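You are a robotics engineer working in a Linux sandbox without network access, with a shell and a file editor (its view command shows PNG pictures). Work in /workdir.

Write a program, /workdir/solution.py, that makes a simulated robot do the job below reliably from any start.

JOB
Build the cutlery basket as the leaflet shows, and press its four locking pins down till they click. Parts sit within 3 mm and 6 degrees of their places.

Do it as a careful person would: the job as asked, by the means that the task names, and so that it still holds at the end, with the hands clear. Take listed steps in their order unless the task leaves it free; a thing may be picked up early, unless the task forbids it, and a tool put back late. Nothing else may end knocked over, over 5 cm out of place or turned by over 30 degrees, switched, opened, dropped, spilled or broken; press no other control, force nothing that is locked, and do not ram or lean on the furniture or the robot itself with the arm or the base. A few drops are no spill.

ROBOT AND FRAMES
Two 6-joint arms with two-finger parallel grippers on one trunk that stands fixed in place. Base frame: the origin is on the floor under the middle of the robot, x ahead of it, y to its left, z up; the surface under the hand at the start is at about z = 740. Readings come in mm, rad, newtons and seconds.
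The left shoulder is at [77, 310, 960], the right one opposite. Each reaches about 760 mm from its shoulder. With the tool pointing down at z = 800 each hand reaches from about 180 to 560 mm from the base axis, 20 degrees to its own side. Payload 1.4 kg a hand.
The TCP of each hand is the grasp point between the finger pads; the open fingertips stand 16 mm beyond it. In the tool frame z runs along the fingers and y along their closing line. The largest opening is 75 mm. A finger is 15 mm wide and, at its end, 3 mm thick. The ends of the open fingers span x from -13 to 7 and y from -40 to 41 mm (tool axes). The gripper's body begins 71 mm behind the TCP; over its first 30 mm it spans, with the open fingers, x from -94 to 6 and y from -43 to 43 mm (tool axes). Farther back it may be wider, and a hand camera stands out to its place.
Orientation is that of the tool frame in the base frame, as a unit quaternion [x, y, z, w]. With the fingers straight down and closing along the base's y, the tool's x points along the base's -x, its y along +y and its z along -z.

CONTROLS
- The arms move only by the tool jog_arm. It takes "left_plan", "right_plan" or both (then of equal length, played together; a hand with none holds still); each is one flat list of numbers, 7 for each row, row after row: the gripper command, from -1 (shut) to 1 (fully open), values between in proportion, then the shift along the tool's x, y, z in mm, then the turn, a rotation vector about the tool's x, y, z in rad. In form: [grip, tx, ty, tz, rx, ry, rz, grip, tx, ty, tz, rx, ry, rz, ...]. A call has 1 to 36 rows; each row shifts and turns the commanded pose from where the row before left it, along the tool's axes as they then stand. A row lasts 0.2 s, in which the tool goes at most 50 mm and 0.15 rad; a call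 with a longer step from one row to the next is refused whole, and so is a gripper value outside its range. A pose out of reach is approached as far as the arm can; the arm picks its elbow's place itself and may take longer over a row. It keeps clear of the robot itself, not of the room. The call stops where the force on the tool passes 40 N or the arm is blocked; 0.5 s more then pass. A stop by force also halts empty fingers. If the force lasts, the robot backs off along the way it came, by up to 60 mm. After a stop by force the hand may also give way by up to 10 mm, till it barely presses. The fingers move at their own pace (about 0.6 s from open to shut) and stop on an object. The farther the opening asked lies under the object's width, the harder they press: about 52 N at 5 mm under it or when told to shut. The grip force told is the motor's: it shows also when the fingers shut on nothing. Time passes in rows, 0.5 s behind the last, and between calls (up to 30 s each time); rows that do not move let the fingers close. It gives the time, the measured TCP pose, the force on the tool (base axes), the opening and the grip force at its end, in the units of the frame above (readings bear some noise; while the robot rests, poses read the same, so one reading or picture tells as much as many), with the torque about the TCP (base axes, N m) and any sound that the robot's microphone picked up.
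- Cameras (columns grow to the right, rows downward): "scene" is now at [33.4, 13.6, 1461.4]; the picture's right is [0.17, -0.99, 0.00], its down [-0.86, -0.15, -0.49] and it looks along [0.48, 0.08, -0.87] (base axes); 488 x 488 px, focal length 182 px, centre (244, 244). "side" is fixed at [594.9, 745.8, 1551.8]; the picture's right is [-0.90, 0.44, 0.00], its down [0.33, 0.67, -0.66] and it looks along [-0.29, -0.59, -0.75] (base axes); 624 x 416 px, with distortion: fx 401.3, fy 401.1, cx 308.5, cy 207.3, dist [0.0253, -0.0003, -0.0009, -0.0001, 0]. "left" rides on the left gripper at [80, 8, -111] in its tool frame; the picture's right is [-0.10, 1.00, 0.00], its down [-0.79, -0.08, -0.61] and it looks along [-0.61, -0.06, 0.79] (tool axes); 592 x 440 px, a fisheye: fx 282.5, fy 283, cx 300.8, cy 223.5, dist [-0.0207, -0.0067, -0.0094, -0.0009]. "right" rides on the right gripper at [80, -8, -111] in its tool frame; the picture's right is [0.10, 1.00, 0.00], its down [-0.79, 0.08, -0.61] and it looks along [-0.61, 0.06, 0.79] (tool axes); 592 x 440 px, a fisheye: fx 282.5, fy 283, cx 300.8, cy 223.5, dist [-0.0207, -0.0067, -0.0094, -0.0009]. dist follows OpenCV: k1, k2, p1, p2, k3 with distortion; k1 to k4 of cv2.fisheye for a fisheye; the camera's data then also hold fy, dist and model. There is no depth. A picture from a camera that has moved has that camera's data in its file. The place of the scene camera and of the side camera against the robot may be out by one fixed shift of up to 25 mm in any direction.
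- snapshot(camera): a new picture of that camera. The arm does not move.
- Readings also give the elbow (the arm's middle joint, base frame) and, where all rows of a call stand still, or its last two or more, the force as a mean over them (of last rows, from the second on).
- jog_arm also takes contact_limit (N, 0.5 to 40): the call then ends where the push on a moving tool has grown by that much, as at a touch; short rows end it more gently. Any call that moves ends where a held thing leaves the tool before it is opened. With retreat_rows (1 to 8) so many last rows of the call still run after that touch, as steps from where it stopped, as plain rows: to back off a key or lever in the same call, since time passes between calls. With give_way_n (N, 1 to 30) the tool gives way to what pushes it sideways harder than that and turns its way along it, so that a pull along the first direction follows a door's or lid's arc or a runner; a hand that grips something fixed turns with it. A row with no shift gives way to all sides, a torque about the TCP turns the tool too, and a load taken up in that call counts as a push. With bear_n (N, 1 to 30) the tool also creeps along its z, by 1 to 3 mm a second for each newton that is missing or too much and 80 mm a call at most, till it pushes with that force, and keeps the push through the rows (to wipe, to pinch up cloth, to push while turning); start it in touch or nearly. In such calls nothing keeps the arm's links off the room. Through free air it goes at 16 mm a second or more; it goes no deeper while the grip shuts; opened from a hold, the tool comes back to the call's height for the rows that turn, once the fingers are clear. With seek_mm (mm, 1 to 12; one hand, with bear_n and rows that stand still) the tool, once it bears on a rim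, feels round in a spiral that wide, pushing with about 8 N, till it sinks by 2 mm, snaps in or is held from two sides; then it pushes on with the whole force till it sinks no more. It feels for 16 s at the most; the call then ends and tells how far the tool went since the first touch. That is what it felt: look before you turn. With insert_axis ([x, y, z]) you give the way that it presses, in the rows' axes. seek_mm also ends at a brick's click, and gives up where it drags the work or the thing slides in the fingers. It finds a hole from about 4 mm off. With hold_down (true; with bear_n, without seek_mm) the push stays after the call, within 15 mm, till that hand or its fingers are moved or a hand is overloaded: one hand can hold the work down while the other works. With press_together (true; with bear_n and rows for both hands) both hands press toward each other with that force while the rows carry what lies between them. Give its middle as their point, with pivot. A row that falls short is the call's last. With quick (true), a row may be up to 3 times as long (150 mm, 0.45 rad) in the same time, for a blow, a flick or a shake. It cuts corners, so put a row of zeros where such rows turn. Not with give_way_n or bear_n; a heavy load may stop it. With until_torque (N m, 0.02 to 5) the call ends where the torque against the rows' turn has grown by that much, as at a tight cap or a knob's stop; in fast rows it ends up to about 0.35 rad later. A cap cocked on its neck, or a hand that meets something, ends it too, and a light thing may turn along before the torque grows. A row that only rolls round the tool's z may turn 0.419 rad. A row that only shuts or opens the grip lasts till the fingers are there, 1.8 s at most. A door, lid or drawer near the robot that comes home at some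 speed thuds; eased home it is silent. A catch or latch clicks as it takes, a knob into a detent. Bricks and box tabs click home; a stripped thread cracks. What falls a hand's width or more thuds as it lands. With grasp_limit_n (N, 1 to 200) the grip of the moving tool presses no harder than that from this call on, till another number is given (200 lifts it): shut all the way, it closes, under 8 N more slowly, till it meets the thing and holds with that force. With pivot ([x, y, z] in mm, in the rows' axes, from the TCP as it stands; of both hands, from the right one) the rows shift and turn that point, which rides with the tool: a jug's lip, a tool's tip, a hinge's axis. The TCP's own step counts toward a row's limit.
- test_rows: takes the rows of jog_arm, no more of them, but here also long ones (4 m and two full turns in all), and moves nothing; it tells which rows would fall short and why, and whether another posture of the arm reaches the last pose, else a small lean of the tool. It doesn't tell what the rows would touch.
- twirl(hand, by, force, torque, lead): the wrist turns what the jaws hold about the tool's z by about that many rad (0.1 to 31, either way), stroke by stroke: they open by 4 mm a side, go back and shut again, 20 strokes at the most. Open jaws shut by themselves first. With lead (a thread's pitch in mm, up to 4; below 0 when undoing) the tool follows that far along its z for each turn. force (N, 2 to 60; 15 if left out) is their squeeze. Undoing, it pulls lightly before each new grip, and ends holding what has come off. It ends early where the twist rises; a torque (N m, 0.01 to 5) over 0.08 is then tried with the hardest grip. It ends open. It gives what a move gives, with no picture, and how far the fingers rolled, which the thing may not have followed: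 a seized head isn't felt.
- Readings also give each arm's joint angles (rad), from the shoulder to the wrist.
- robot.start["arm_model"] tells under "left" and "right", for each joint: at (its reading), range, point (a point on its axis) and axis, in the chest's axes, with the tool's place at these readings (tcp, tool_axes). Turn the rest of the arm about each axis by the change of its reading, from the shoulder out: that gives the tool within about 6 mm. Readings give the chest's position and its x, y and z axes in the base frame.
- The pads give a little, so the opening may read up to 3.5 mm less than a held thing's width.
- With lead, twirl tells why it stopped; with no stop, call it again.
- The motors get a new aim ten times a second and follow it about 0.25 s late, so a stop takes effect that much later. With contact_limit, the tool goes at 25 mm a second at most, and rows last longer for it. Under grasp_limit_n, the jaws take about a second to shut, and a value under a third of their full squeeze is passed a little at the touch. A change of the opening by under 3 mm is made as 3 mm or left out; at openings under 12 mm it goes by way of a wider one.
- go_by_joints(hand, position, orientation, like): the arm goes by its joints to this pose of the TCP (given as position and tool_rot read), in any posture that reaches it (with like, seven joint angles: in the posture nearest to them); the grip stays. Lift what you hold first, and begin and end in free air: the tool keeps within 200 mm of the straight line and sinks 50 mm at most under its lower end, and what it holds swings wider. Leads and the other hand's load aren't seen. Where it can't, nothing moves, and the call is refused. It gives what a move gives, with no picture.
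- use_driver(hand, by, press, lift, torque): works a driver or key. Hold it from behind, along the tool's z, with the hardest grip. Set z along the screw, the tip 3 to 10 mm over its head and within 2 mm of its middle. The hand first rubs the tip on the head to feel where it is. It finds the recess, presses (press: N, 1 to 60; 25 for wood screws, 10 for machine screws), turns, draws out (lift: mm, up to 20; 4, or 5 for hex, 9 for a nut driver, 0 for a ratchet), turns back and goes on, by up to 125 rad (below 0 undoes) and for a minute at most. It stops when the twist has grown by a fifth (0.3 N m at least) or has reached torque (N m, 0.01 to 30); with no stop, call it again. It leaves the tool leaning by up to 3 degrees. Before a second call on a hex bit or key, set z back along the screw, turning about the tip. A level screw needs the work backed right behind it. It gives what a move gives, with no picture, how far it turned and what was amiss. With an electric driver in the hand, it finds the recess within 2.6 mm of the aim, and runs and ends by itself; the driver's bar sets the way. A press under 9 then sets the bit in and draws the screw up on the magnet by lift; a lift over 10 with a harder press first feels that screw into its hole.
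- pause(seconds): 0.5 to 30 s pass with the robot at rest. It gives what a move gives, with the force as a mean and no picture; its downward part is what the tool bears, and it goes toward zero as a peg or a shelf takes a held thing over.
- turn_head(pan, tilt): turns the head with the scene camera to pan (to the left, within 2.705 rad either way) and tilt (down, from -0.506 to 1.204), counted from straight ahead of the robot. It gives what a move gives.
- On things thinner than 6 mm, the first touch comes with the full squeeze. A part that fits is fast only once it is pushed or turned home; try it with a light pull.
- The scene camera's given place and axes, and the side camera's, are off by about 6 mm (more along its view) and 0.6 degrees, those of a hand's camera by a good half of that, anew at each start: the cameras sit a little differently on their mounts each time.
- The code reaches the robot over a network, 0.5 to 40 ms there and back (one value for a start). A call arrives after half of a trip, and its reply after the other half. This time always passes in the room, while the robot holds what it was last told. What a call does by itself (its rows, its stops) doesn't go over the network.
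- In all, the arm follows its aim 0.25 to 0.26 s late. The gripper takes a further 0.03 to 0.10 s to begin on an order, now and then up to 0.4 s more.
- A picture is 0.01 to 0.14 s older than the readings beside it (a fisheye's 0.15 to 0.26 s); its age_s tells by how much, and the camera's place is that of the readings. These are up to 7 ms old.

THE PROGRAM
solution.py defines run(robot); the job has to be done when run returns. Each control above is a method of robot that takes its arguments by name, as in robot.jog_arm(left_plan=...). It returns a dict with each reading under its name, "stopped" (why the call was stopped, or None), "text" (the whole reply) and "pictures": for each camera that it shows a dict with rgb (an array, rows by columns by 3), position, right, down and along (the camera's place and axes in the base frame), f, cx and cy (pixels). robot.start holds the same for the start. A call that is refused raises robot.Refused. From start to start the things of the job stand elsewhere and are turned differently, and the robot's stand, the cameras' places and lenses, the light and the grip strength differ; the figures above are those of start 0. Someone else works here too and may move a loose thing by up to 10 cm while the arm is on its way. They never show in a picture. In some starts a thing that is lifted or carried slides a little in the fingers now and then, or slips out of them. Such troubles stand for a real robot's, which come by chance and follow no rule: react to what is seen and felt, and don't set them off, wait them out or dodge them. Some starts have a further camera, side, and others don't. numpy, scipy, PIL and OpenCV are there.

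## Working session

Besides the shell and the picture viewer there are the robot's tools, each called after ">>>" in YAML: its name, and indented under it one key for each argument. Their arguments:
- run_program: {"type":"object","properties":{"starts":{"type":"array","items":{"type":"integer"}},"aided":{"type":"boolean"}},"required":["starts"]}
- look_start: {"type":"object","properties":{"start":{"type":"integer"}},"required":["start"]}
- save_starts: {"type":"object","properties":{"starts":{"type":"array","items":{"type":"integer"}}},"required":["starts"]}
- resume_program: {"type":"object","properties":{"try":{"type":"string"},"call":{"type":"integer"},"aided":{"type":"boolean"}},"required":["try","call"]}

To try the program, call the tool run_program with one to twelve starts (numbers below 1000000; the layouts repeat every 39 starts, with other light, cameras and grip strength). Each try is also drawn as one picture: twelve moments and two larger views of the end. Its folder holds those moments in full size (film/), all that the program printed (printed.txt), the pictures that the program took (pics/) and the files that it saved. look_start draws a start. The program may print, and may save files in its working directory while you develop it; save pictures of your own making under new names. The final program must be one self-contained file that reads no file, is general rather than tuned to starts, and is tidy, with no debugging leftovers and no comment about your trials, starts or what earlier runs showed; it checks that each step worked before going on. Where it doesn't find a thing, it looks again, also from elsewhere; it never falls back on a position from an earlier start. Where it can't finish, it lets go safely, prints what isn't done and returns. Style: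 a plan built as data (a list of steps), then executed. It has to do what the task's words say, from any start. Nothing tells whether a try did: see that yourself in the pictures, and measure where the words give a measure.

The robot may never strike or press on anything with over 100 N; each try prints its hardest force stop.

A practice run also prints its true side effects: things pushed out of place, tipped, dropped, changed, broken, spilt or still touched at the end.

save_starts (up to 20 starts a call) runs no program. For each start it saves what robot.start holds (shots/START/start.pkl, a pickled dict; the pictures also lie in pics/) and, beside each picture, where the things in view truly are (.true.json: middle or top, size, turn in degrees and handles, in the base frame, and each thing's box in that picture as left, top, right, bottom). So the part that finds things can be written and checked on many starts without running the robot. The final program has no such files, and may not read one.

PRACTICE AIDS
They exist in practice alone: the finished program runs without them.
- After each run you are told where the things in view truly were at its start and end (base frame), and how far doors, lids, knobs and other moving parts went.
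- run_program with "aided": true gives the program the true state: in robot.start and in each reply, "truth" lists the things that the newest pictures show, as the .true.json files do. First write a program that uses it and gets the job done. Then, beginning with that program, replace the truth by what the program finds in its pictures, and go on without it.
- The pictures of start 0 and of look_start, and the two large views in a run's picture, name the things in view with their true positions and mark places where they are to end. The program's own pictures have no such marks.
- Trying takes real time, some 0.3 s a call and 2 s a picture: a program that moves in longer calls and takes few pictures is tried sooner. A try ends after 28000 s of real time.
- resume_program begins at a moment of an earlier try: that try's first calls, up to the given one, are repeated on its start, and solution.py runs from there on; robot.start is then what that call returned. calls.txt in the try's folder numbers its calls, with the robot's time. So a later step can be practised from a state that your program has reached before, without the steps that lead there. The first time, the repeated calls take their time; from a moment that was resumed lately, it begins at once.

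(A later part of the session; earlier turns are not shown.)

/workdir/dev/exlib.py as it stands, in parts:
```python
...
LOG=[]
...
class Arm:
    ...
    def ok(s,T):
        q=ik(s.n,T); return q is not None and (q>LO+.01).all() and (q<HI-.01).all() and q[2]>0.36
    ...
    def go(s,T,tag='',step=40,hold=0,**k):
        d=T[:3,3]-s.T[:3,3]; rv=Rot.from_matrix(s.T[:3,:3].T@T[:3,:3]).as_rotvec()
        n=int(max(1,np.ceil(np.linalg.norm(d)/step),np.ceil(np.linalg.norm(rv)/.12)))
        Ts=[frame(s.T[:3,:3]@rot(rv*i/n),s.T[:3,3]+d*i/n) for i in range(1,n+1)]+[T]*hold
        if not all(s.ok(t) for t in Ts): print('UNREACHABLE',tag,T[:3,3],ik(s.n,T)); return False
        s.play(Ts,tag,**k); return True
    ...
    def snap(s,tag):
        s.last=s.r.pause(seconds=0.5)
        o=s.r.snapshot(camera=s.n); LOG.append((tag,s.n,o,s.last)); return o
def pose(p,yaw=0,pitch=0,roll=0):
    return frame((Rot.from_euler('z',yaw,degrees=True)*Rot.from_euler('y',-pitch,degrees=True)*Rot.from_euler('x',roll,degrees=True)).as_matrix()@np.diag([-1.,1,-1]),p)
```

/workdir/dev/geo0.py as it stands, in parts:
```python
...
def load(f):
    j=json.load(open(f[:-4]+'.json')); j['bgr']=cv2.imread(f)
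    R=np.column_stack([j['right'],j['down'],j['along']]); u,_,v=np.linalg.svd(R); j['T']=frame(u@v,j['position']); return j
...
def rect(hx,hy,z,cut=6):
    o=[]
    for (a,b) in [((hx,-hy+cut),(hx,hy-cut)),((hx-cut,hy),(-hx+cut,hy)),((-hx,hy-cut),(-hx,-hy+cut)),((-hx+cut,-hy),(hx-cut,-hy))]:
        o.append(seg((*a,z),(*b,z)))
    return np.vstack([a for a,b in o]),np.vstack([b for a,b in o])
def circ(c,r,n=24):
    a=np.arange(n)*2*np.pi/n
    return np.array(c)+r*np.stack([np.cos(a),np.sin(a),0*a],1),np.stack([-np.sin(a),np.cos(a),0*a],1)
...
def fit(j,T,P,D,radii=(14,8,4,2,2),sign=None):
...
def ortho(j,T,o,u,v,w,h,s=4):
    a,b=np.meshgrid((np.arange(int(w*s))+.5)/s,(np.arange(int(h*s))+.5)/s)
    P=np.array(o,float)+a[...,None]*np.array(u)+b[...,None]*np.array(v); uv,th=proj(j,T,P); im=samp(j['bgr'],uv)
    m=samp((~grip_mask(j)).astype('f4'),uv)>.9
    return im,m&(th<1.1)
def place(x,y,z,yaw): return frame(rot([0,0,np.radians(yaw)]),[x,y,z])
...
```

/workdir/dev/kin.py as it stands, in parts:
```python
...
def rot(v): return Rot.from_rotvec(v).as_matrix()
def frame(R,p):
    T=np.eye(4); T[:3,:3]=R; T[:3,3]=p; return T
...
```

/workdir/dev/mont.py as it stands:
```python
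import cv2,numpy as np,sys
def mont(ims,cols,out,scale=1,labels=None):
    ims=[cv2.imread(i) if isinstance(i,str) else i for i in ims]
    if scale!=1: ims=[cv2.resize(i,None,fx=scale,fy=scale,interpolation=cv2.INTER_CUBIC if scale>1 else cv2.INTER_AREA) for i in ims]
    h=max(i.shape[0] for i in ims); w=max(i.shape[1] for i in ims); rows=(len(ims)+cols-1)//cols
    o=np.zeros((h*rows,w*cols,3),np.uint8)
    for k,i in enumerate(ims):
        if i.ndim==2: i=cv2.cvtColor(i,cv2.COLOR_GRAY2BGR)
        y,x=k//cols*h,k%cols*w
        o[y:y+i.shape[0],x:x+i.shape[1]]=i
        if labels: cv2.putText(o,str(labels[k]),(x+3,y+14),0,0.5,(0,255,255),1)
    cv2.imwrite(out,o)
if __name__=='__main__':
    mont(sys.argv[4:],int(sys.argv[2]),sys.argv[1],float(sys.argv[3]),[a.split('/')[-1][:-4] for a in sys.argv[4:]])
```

View /workdir/pics/a.png

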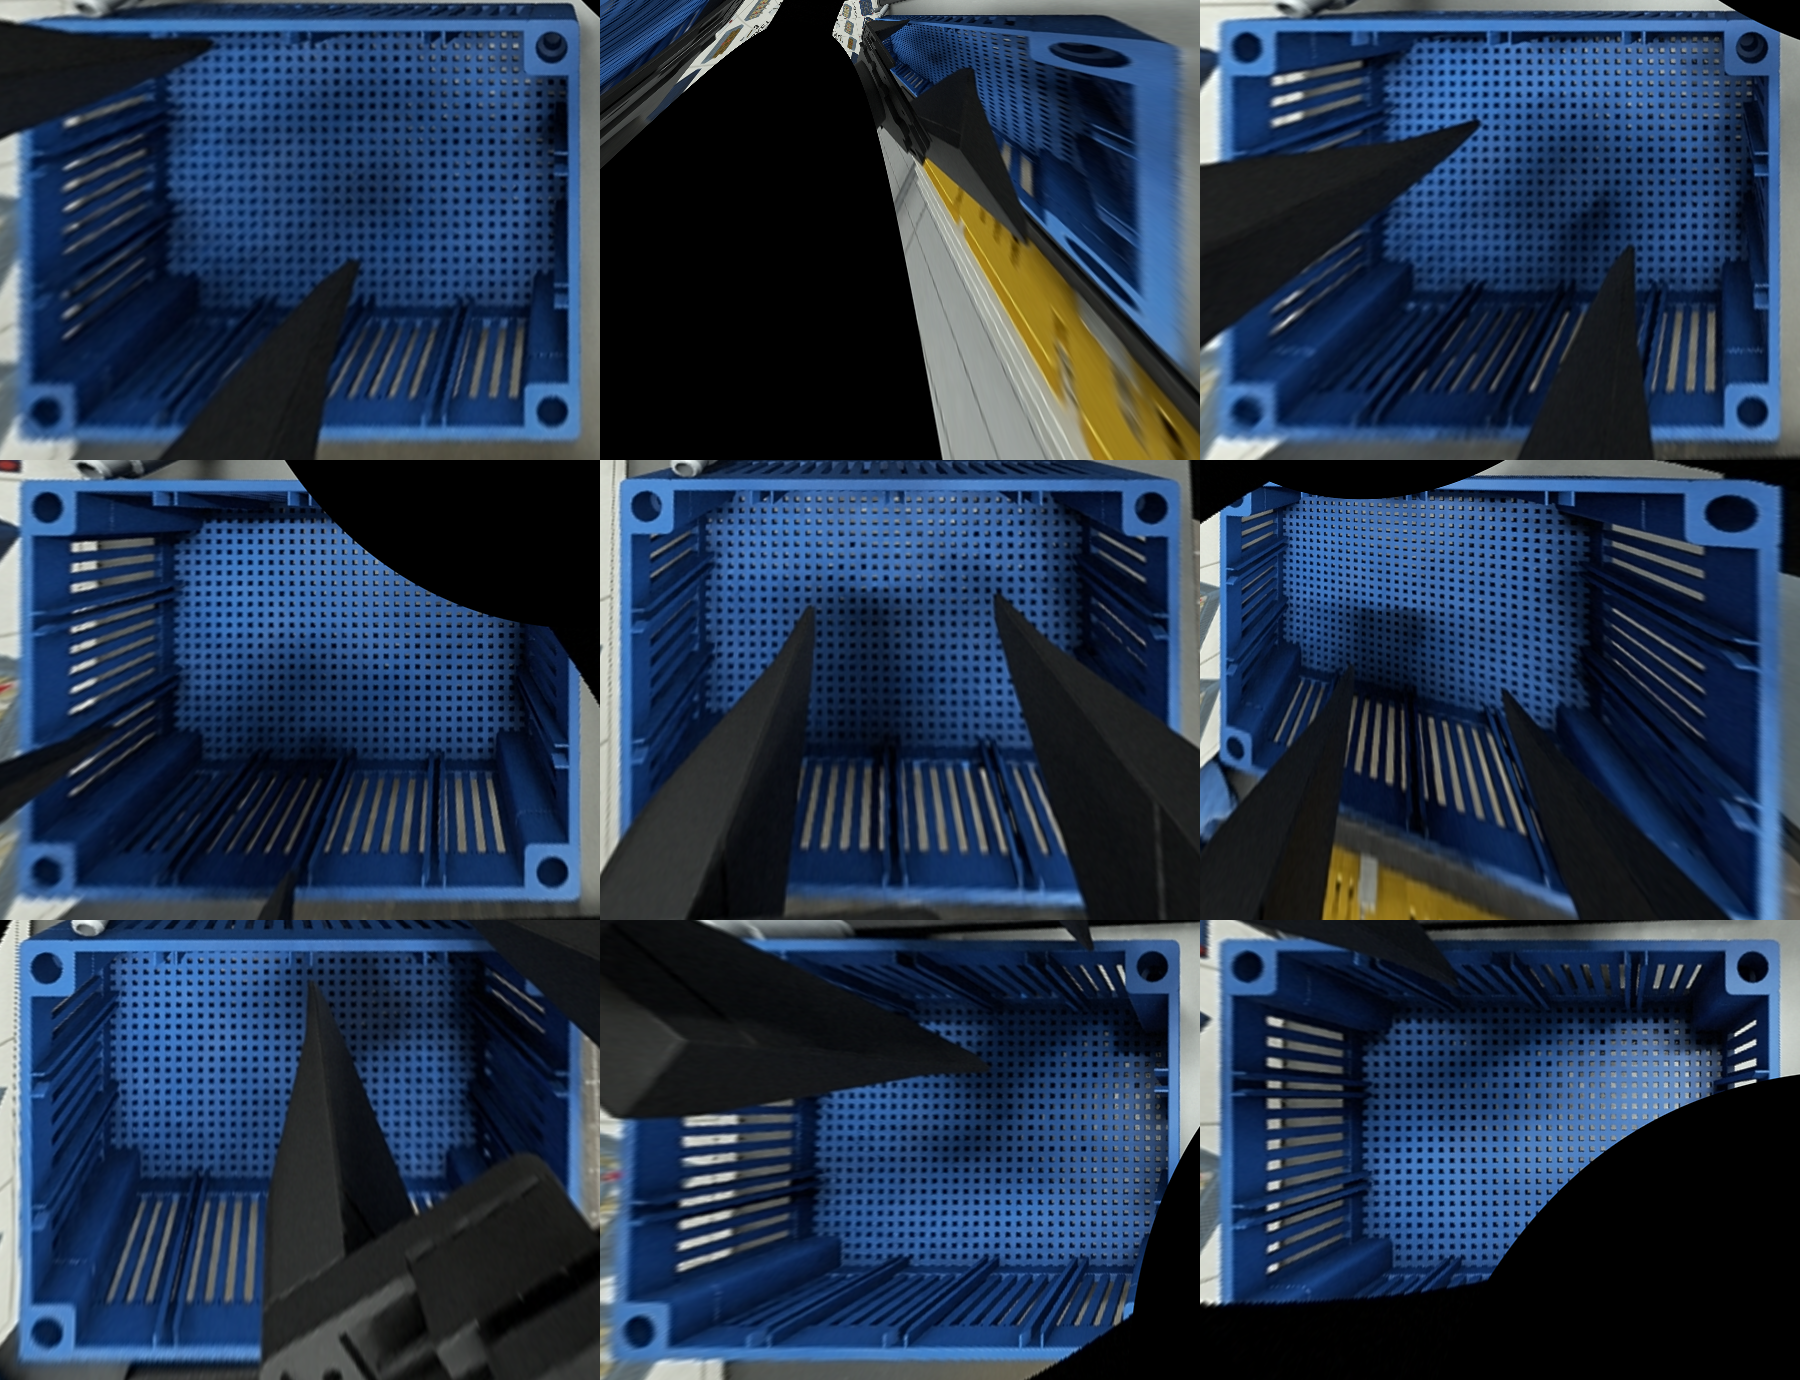

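```bash
cd /workdir; cat > dev/geo1.py <<'E'
from geo0 import *
import pickle
Ts=pickle.load(open('/workdir/dev/Ts.pkl','rb')); B=place(445,51,740,177)
F=sorted(Ts); out={}
P0,D0=rect(140,105,70)
H=[circ((a*126,b*91,70),7.8,32) for a in(-1,1) for b in (-1,1)]
HP=np.vstack([h[0] for h in H]); HD=-np.vstack([h[1] for h in H])
for i,f in enumerate(F):
    j=load(f); T=Ts[f]
    if i in(1,5):
        T=j['T'].copy(); T[:3,:3]=rot(np.radians([-1.2,-2.3,.3]))@T[:3,:3]; T[:3,3]+=[-3,1,0]; T=np.linalg.inv(B)@T
    c=T[:3,3]; o=np.cross(D0,[0,0,1.]); near=((c-P0)*o).sum(1)>0
    Q=P0.copy(); Q[near,2]=0
    T1,n,q=fit(j,T,np.vstack([Q,HP]),np.vstack([D0,HD]),radii=(8,6,4,2,2)); E=B@T1@np.linalg.inv(j['T'])
    print(f[-13:],n,round(q,2),(B@T1-j['T'])[:3,3],np.degrees(Rot.from_matrix(E[:3,:3]).as_rotvec()),T1[:3,3]); out[f]=T1
pickle.dump(out,open('/workdir/dev/Ts2.pkl','wb'))
def grid(im,s,o,step=5):
    im=np.clip(im.astype('f4')*1.7,0,255).astype('u1')
    for k in range(0,im.shape[1],int(step*s)): cv2.line(im,(k,0),(k,6 if k%(2*step*s) else 12),(0,255,255),1)
    for k in range(0,im.shape[0],int(step*s)): cv2.line(im,(0,k),(6 if k%(2*step*s) else 12,k),(0,255,255),1)
    return im
ims=[]
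for i in (1,2,7,8):
    ims.append(grid(ortho(load(F[i]),out[F[i]],(100,115,70),(1,0,0),(0,-1,0),45,45,10)[0],10,0))
for i,x in ((2,45),(3,-20),(4,45),(4,-90)):
    ims.append(grid(ortho(load(F[i]),out[F[i]],(x,115,70),(1,0,0),(0,-1,0),45,45,10)[0],10,0))
for i in (4,5,3,8):
    ims.append(grid(ortho(load(F[i]),out[F[i]],(-20,-92,75),(1,0,0),(0,0,-1),45,45,10)[0] if i<8 else ortho(load(F[i]),out[F[i]],(-127,10,75),(0,1,0),(0,0,-1),45,45,10)[0],10,0))
mont(ims,4,'/workdir/pics/a.png')
E
cd dev; python3 geo1.py
```

```text
004_right.png 354 0.9 [-6.4   1.72 -1.59] [-1.44 -2.28  0.04] [130.7  135.21 256.81]
007_right.png 228 0.96 [-4.39  1.   -0.82] [-1.23 -2.5   0.42] [112.75 150.9  223.78]
011_right.png 357 0.89 [-4.56  0.02 -1.56] [-1.25 -2.5   0.21] [109.1  118.66 211.34]
014_right.png 299 0.9 [-6.12  1.16 -2.22] [-1.18 -2.35 -0.01] [ 71.64  85.71 191.48]
018_right.png 243 0.97 [-2.98  2.84  2.61] [-0.94 -2.28  0.66] [ -4.86 138.19 222.31]
021_right.png 224 0.88 [ 0.15 -0.54  0.93] [-1.43 -2.27  0.23] [-10.7  109.53 174.83]
025_right.png 233 0.94 [-1.47  1.68  5.2 ] [-1.16 -2.26  0.36] [ -9.51 167.36 208.1 ]
029_right.png 249 0.79 [-8.98  6.71 -5.15] [-1.61 -2.16  0.88] [138.68  18.87 198.55]
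032_right.png 194 0.88 [-7.65  8.2  -3.61] [-1.63 -1.88  0.76] [ 61.93  23.07 202.79]
```

View /workdir/pics/a.png

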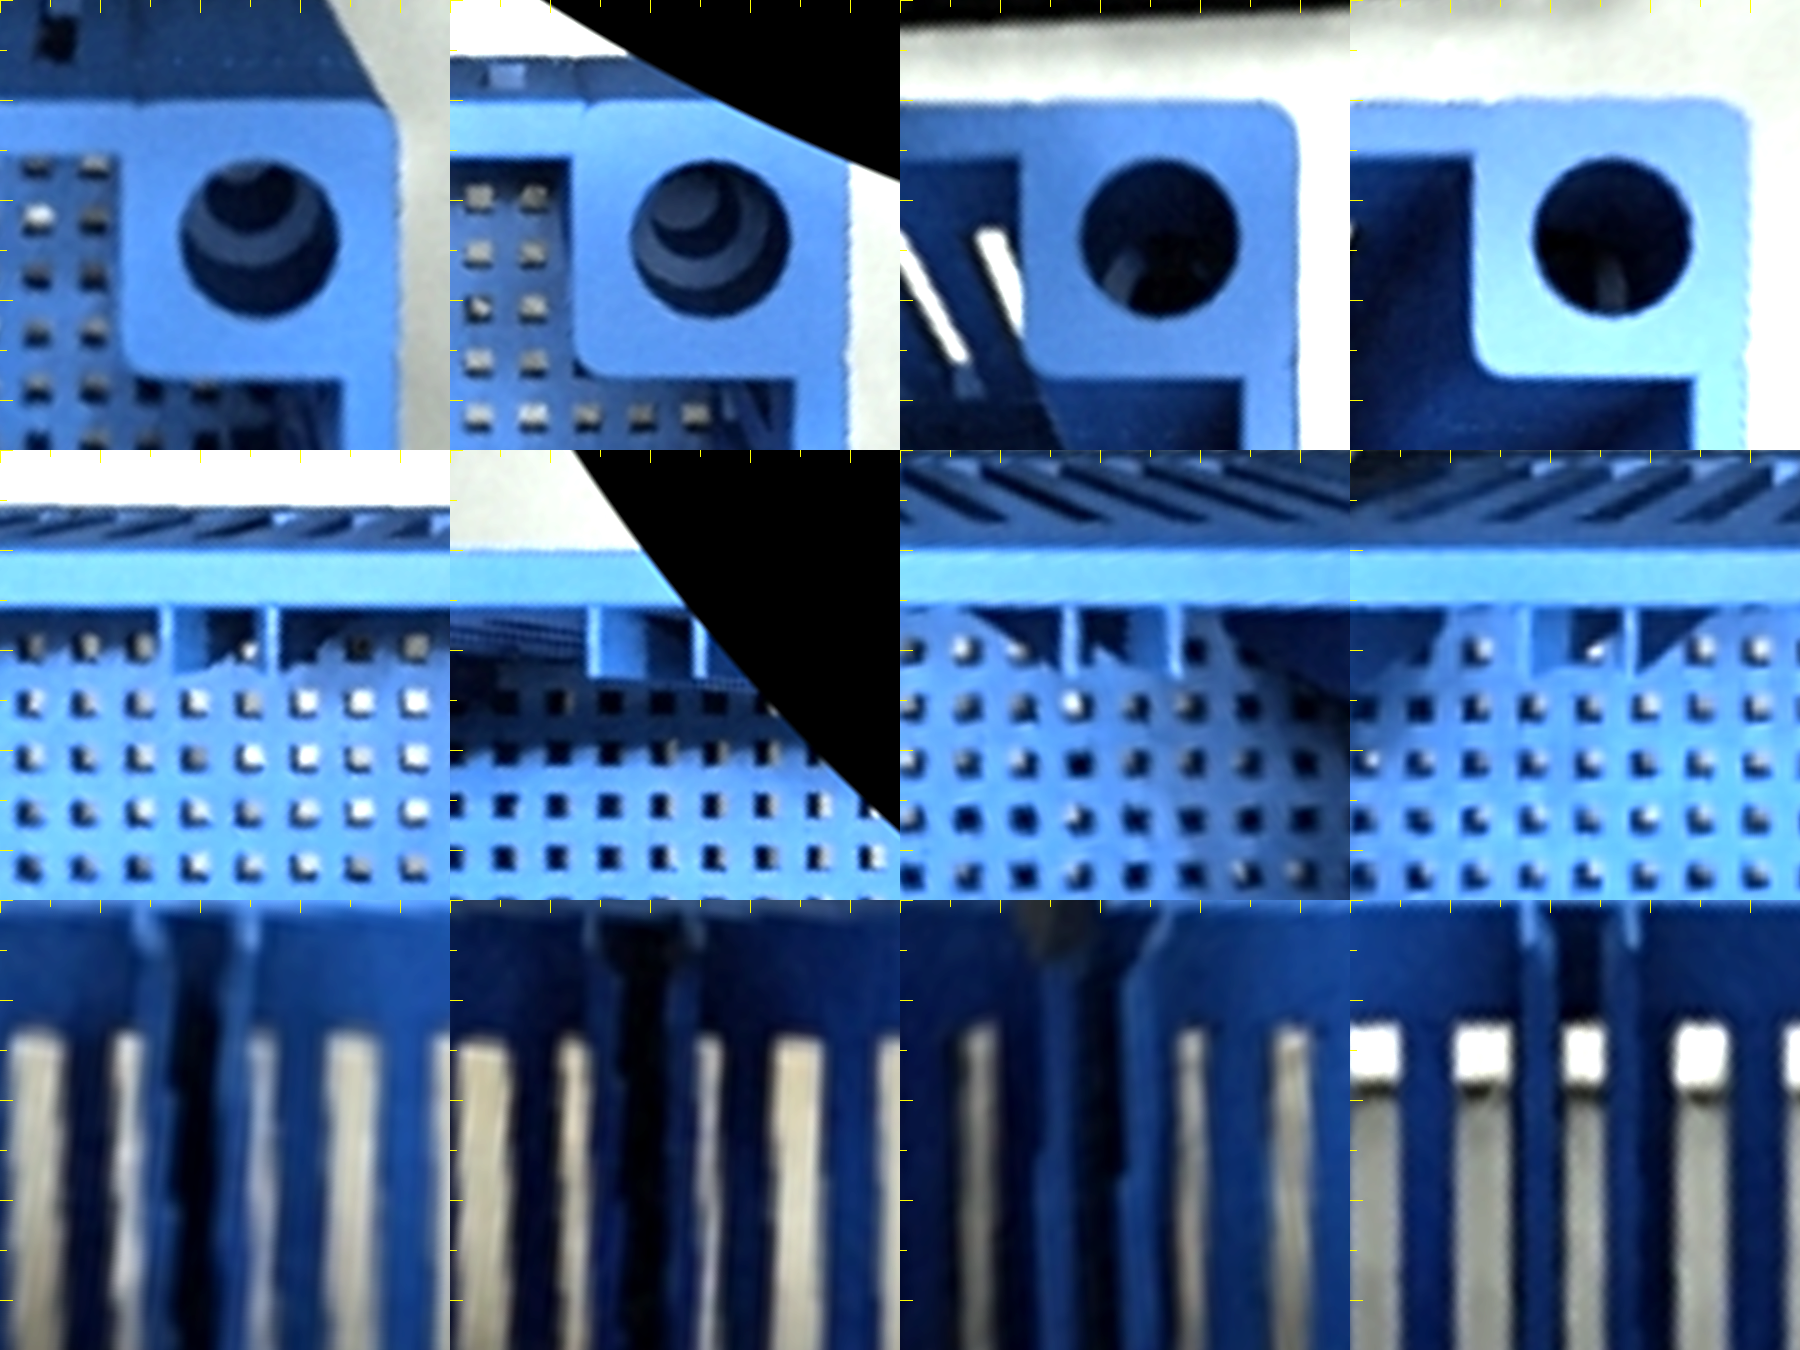

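```bash
cd /workdir; cat > dev/geo2.py <<'E'
from geo0 import *
import pickle
F=sorted(glob.glob('/workdir/runs/005_start0/pics/*right.png'))[12:]
B=place(435,-240,740,0); out={}
P0,D0=rect(140,105,18)
H=[circ((a*126,b*91,18),7.8,32) for a in(-1,1) for b in (-1,1)]
HP=np.vstack([h[0] for h in H]); HD=-np.vstack([h[1] for h in H]); ims=[]
for i,f in enumerate(F):
    j=load(f)
    T=j['T'].copy(); T[:3,:3]=rot(np.radians([-1.0,-2.3,.3]))@T[:3,:3]; T[:3,3]+=[-3,1,0]; T=np.linalg.inv(B)@T
    c=T[:3,3]; o=np.cross(D0,[0,0,1.]); near=((c-P0)*o).sum(1)>0
    Q=P0.copy(); Q[near,2]=4
    T1,n,q=fit(j,T,np.vstack([Q,HP]),np.vstack([D0,HD]),radii=(16,12,8,6,4,2,2)); E=B@T1@np.linalg.inv(j['T'])
    print(f[-13:],n,round(q,2),(B@T1-j['T'])[:3,3],np.degrees(Rot.from_matrix(E[:3,:3]).as_rotvec()),T1[:3,3]); out[f]=T1
pickle.dump(out,open('/workdir/dev/Ts3.pkl','wb'))
def grid(im,s,step=10):
    for k in range(0,im.shape[1],int(step*s)): cv2.line(im,(k,0),(k,6 if k%(5*step*s) else 14),(0,255,255),1)
    for k in range(0,im.shape[0],int(step*s)): cv2.line(im,(0,k),(6 if k%(5*step*s) else 14,k),(0,255,255),1)
    return im
for i,z in ((1,18),(5,18),(1,22),(1,44),(6,22),(6,44)):
    ims.append(grid(ortho(load(F[i]),out[F[i]],(-180,140,z),(1,0,0),(0,-1,0),360,280,2.5)[0],2.5))
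mont(ims[:4],2,'/workdir/pics/a.png')
E
cd dev; python3 geo2.py
```

```text
043_right.png 270 0.81 [-4.8   3.91  1.34] [-1.46 -1.28  1.13] [-67.1   59.31 264.84]
046_right.png 249 0.75 [-4.42  3.08  2.11] [-1.87 -1.11  0.94] [-90.12  -0.82 249.11]
050_right.png 356 0.68 [-8.45  1.72  1.1 ] [-1.77 -1.73  0.58] [-161.85   14.32  235.7 ]
053_right.png 299 0.67 [-7.48 10.02 -0.66] [-2.3  -1.6   1.18] [-39.38  89.12 261.54]
057_right.png 269 0.62 [-8.95  3.91 -1.11] [-1.31 -2.03  1.19] [-40.75  94.21 225.19]
061_right.png 231 0.84 [-3.75  0.52  2.44] [-1.63 -1.27  0.84] [-92.05  -7.98 265.94]
064_right.png 355 0.68 [-1.94 -2.83  6.78] [-1.1  -1.71  0.8 ] [-13.74 -84.23 264.18]
068_right.png 307 0.62 [-1.35 -1.13  5.02] [-1.74 -1.53  0.73] [ -19.45 -118.83  219.12]
071_right.png 219 0.62 [-0.01 -1.44  4.88] [-2.25 -1.54  0.43] [-19.11 -92.54 196.98]
```

View /workdir/pics/a.png

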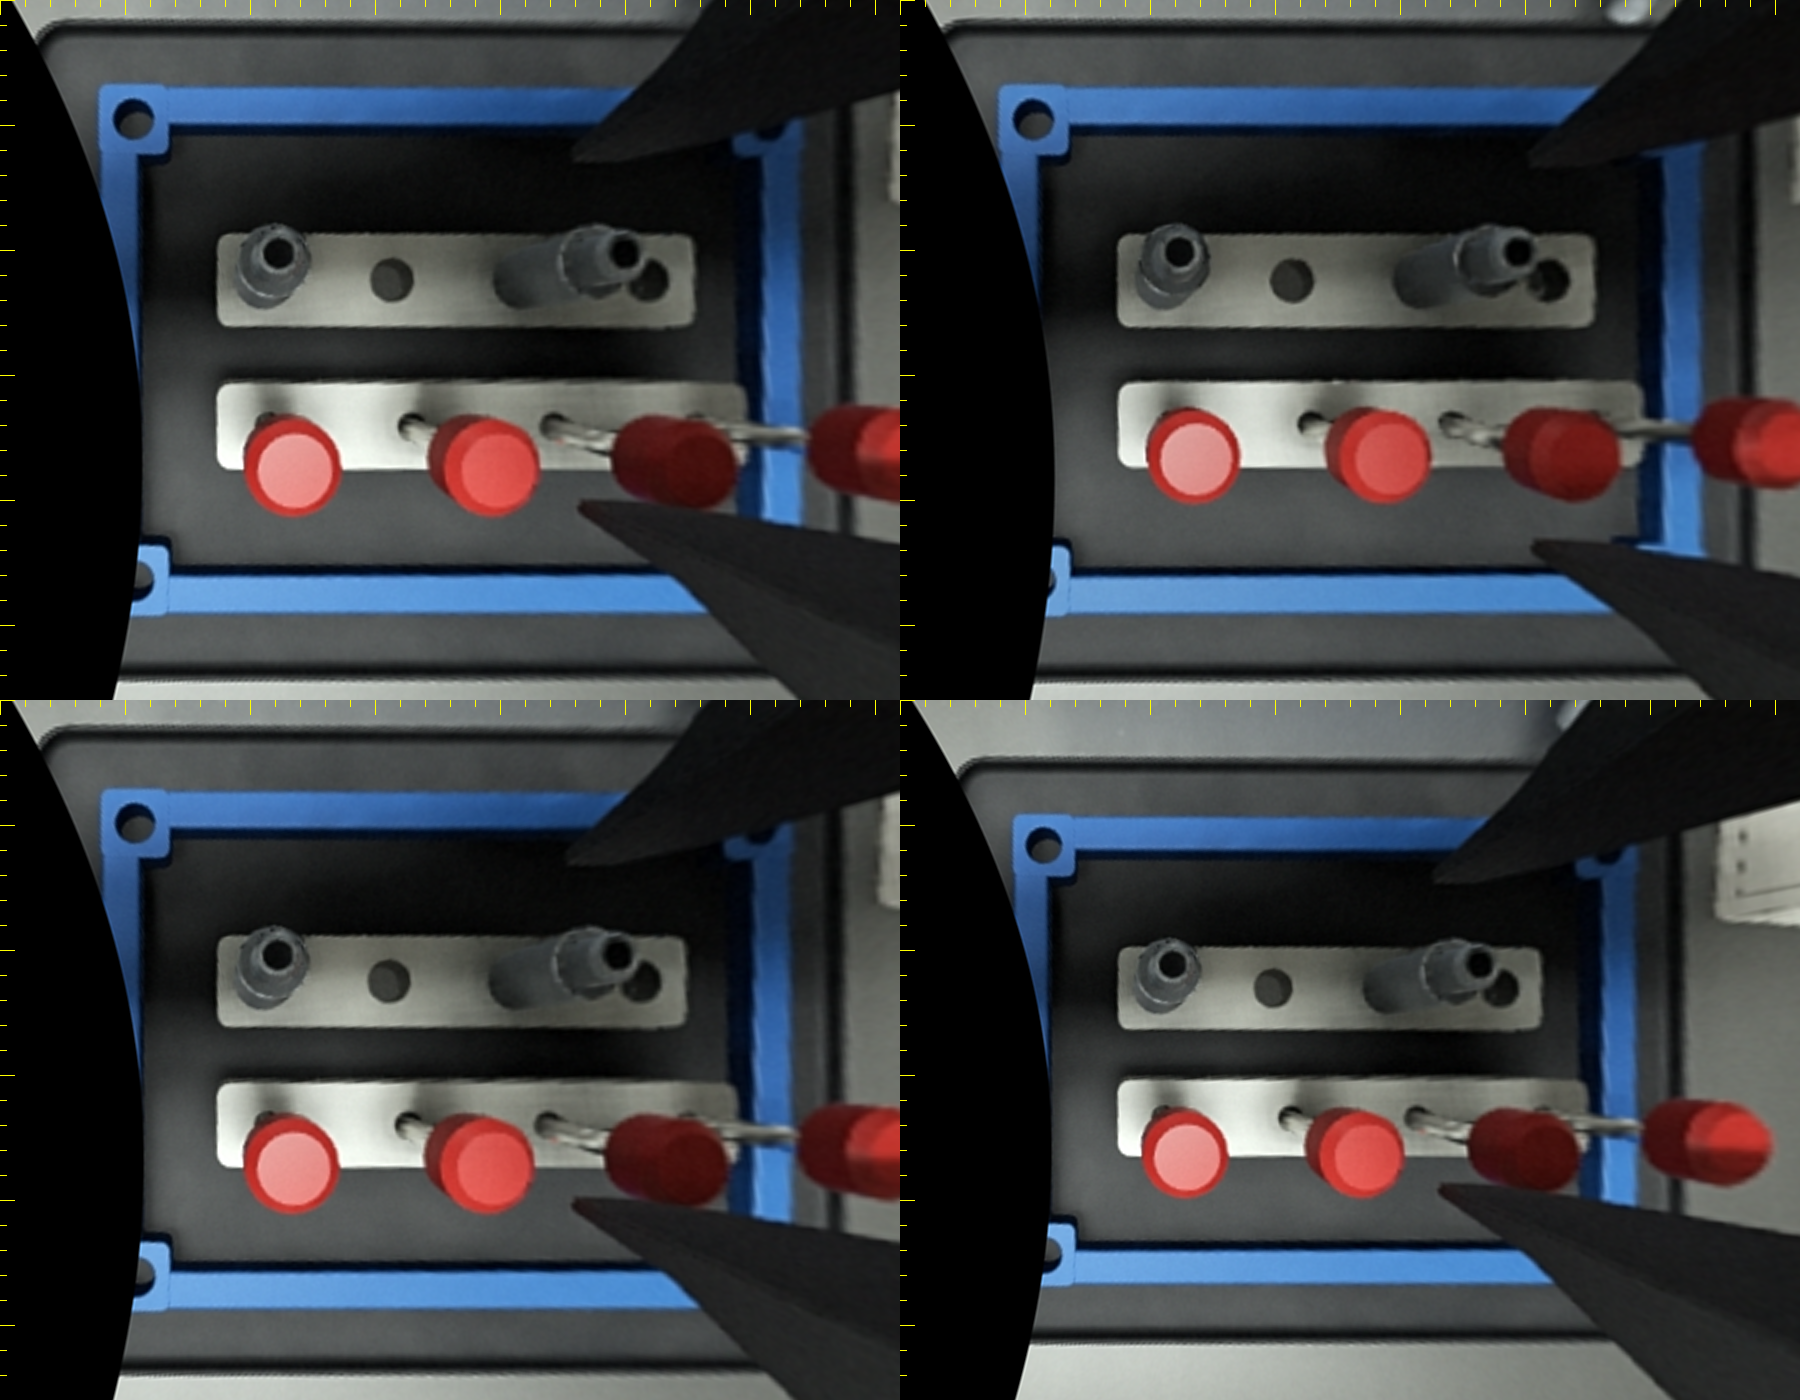

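```bash
cd /workdir; cat > dev/ex2.py <<'E'
def run(robot):
    rng=np.random.default_rng(int(abs(robot.start['right_position'][1])*10))
    R=Arm(robot,'right'); L=Arm(robot,'left')
    tr={t['name']:np.array(t['centre']) for t in robot.start['truth']}
    for A,s in ((R,-1),(L,1)):
        if not A.go(pose([260,s*430,990],0,5)): print('no park')
    LOG.append(('scene','scene',robot.snapshot(camera='scene'),L.last))
    rail=tr['top rail']; bas=tr['cutlery basket']; div=tr['long divider']+[0,60,0]
    for A,s,tg in ((R,-1,[rail,rail+[60,130,0],rail+[-60,130,0],bas,rail+[150,80,0],rail+[130,0,0],rail+[0,100,0],bas,rail,rail+[100,150,0],bas]),(L,1,[div,div,bas,bas,div,bas])):
        for k,t in enumerate(tg):
            for it in range(3000):
                rad=np.degrees(np.arctan2(t[1]-s*300,t[0]-60))
                T=pose([0,0,0],rad+rng.uniform(-85,85),rng.uniform(-10,25+it/100),rng.uniform(-12,12))
                ray=T[:3,:3]@np.array([-.36,0,.93])
                cz=rng.uniform(990,1080); cam=np.array([t[0],t[1],760])-ray/-ray[2]*(cz-760)+np.r_[rng.normal(0,10+it/30,2),0]
                T[:3,3]=cam-T[:3,:3]@[80,0,-111]
                if T[2,3]<895 or T[0,3]>rail[0]+110 or s*T[1,3]<-130 or not A.ok(T) or np.hypot(*(cam[:2]-[60,s*300]))<170: continue
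                d=T[:3,3]-A.T[:3,3]; rv=Rot.from_matrix(A.T[:3,:3].T@T[:3,:3]).as_rotvec()
                if all(A.ok(frame(A.T[:3,:3]@rot(rv*u),A.T[:3,3]+d*u)) for u in np.linspace(0,1,30)): break
            else: continue
            A.g=[1,-1,-1,1,-.4,-1][k%6]
            A.go(T,hold=5); A.snap('v')
        A.g=1
        if not A.go(pose([260,s*430,990],0,5)): print('no park'); break
    for l in LOG:
        for p in l[2]['pictures'].values(): pass
    pickle.dump((LOG,robot.start['truth']),open('log.pkl','wb'))
E
(sed '/^if __name__/,$d' dev/kin.py; cat dev/exlib.py dev/ex2.py) > solution.py; df -h /workdir | tail -1
```

```text
/dev/vda        252G  1.7G   80G   3% /
```

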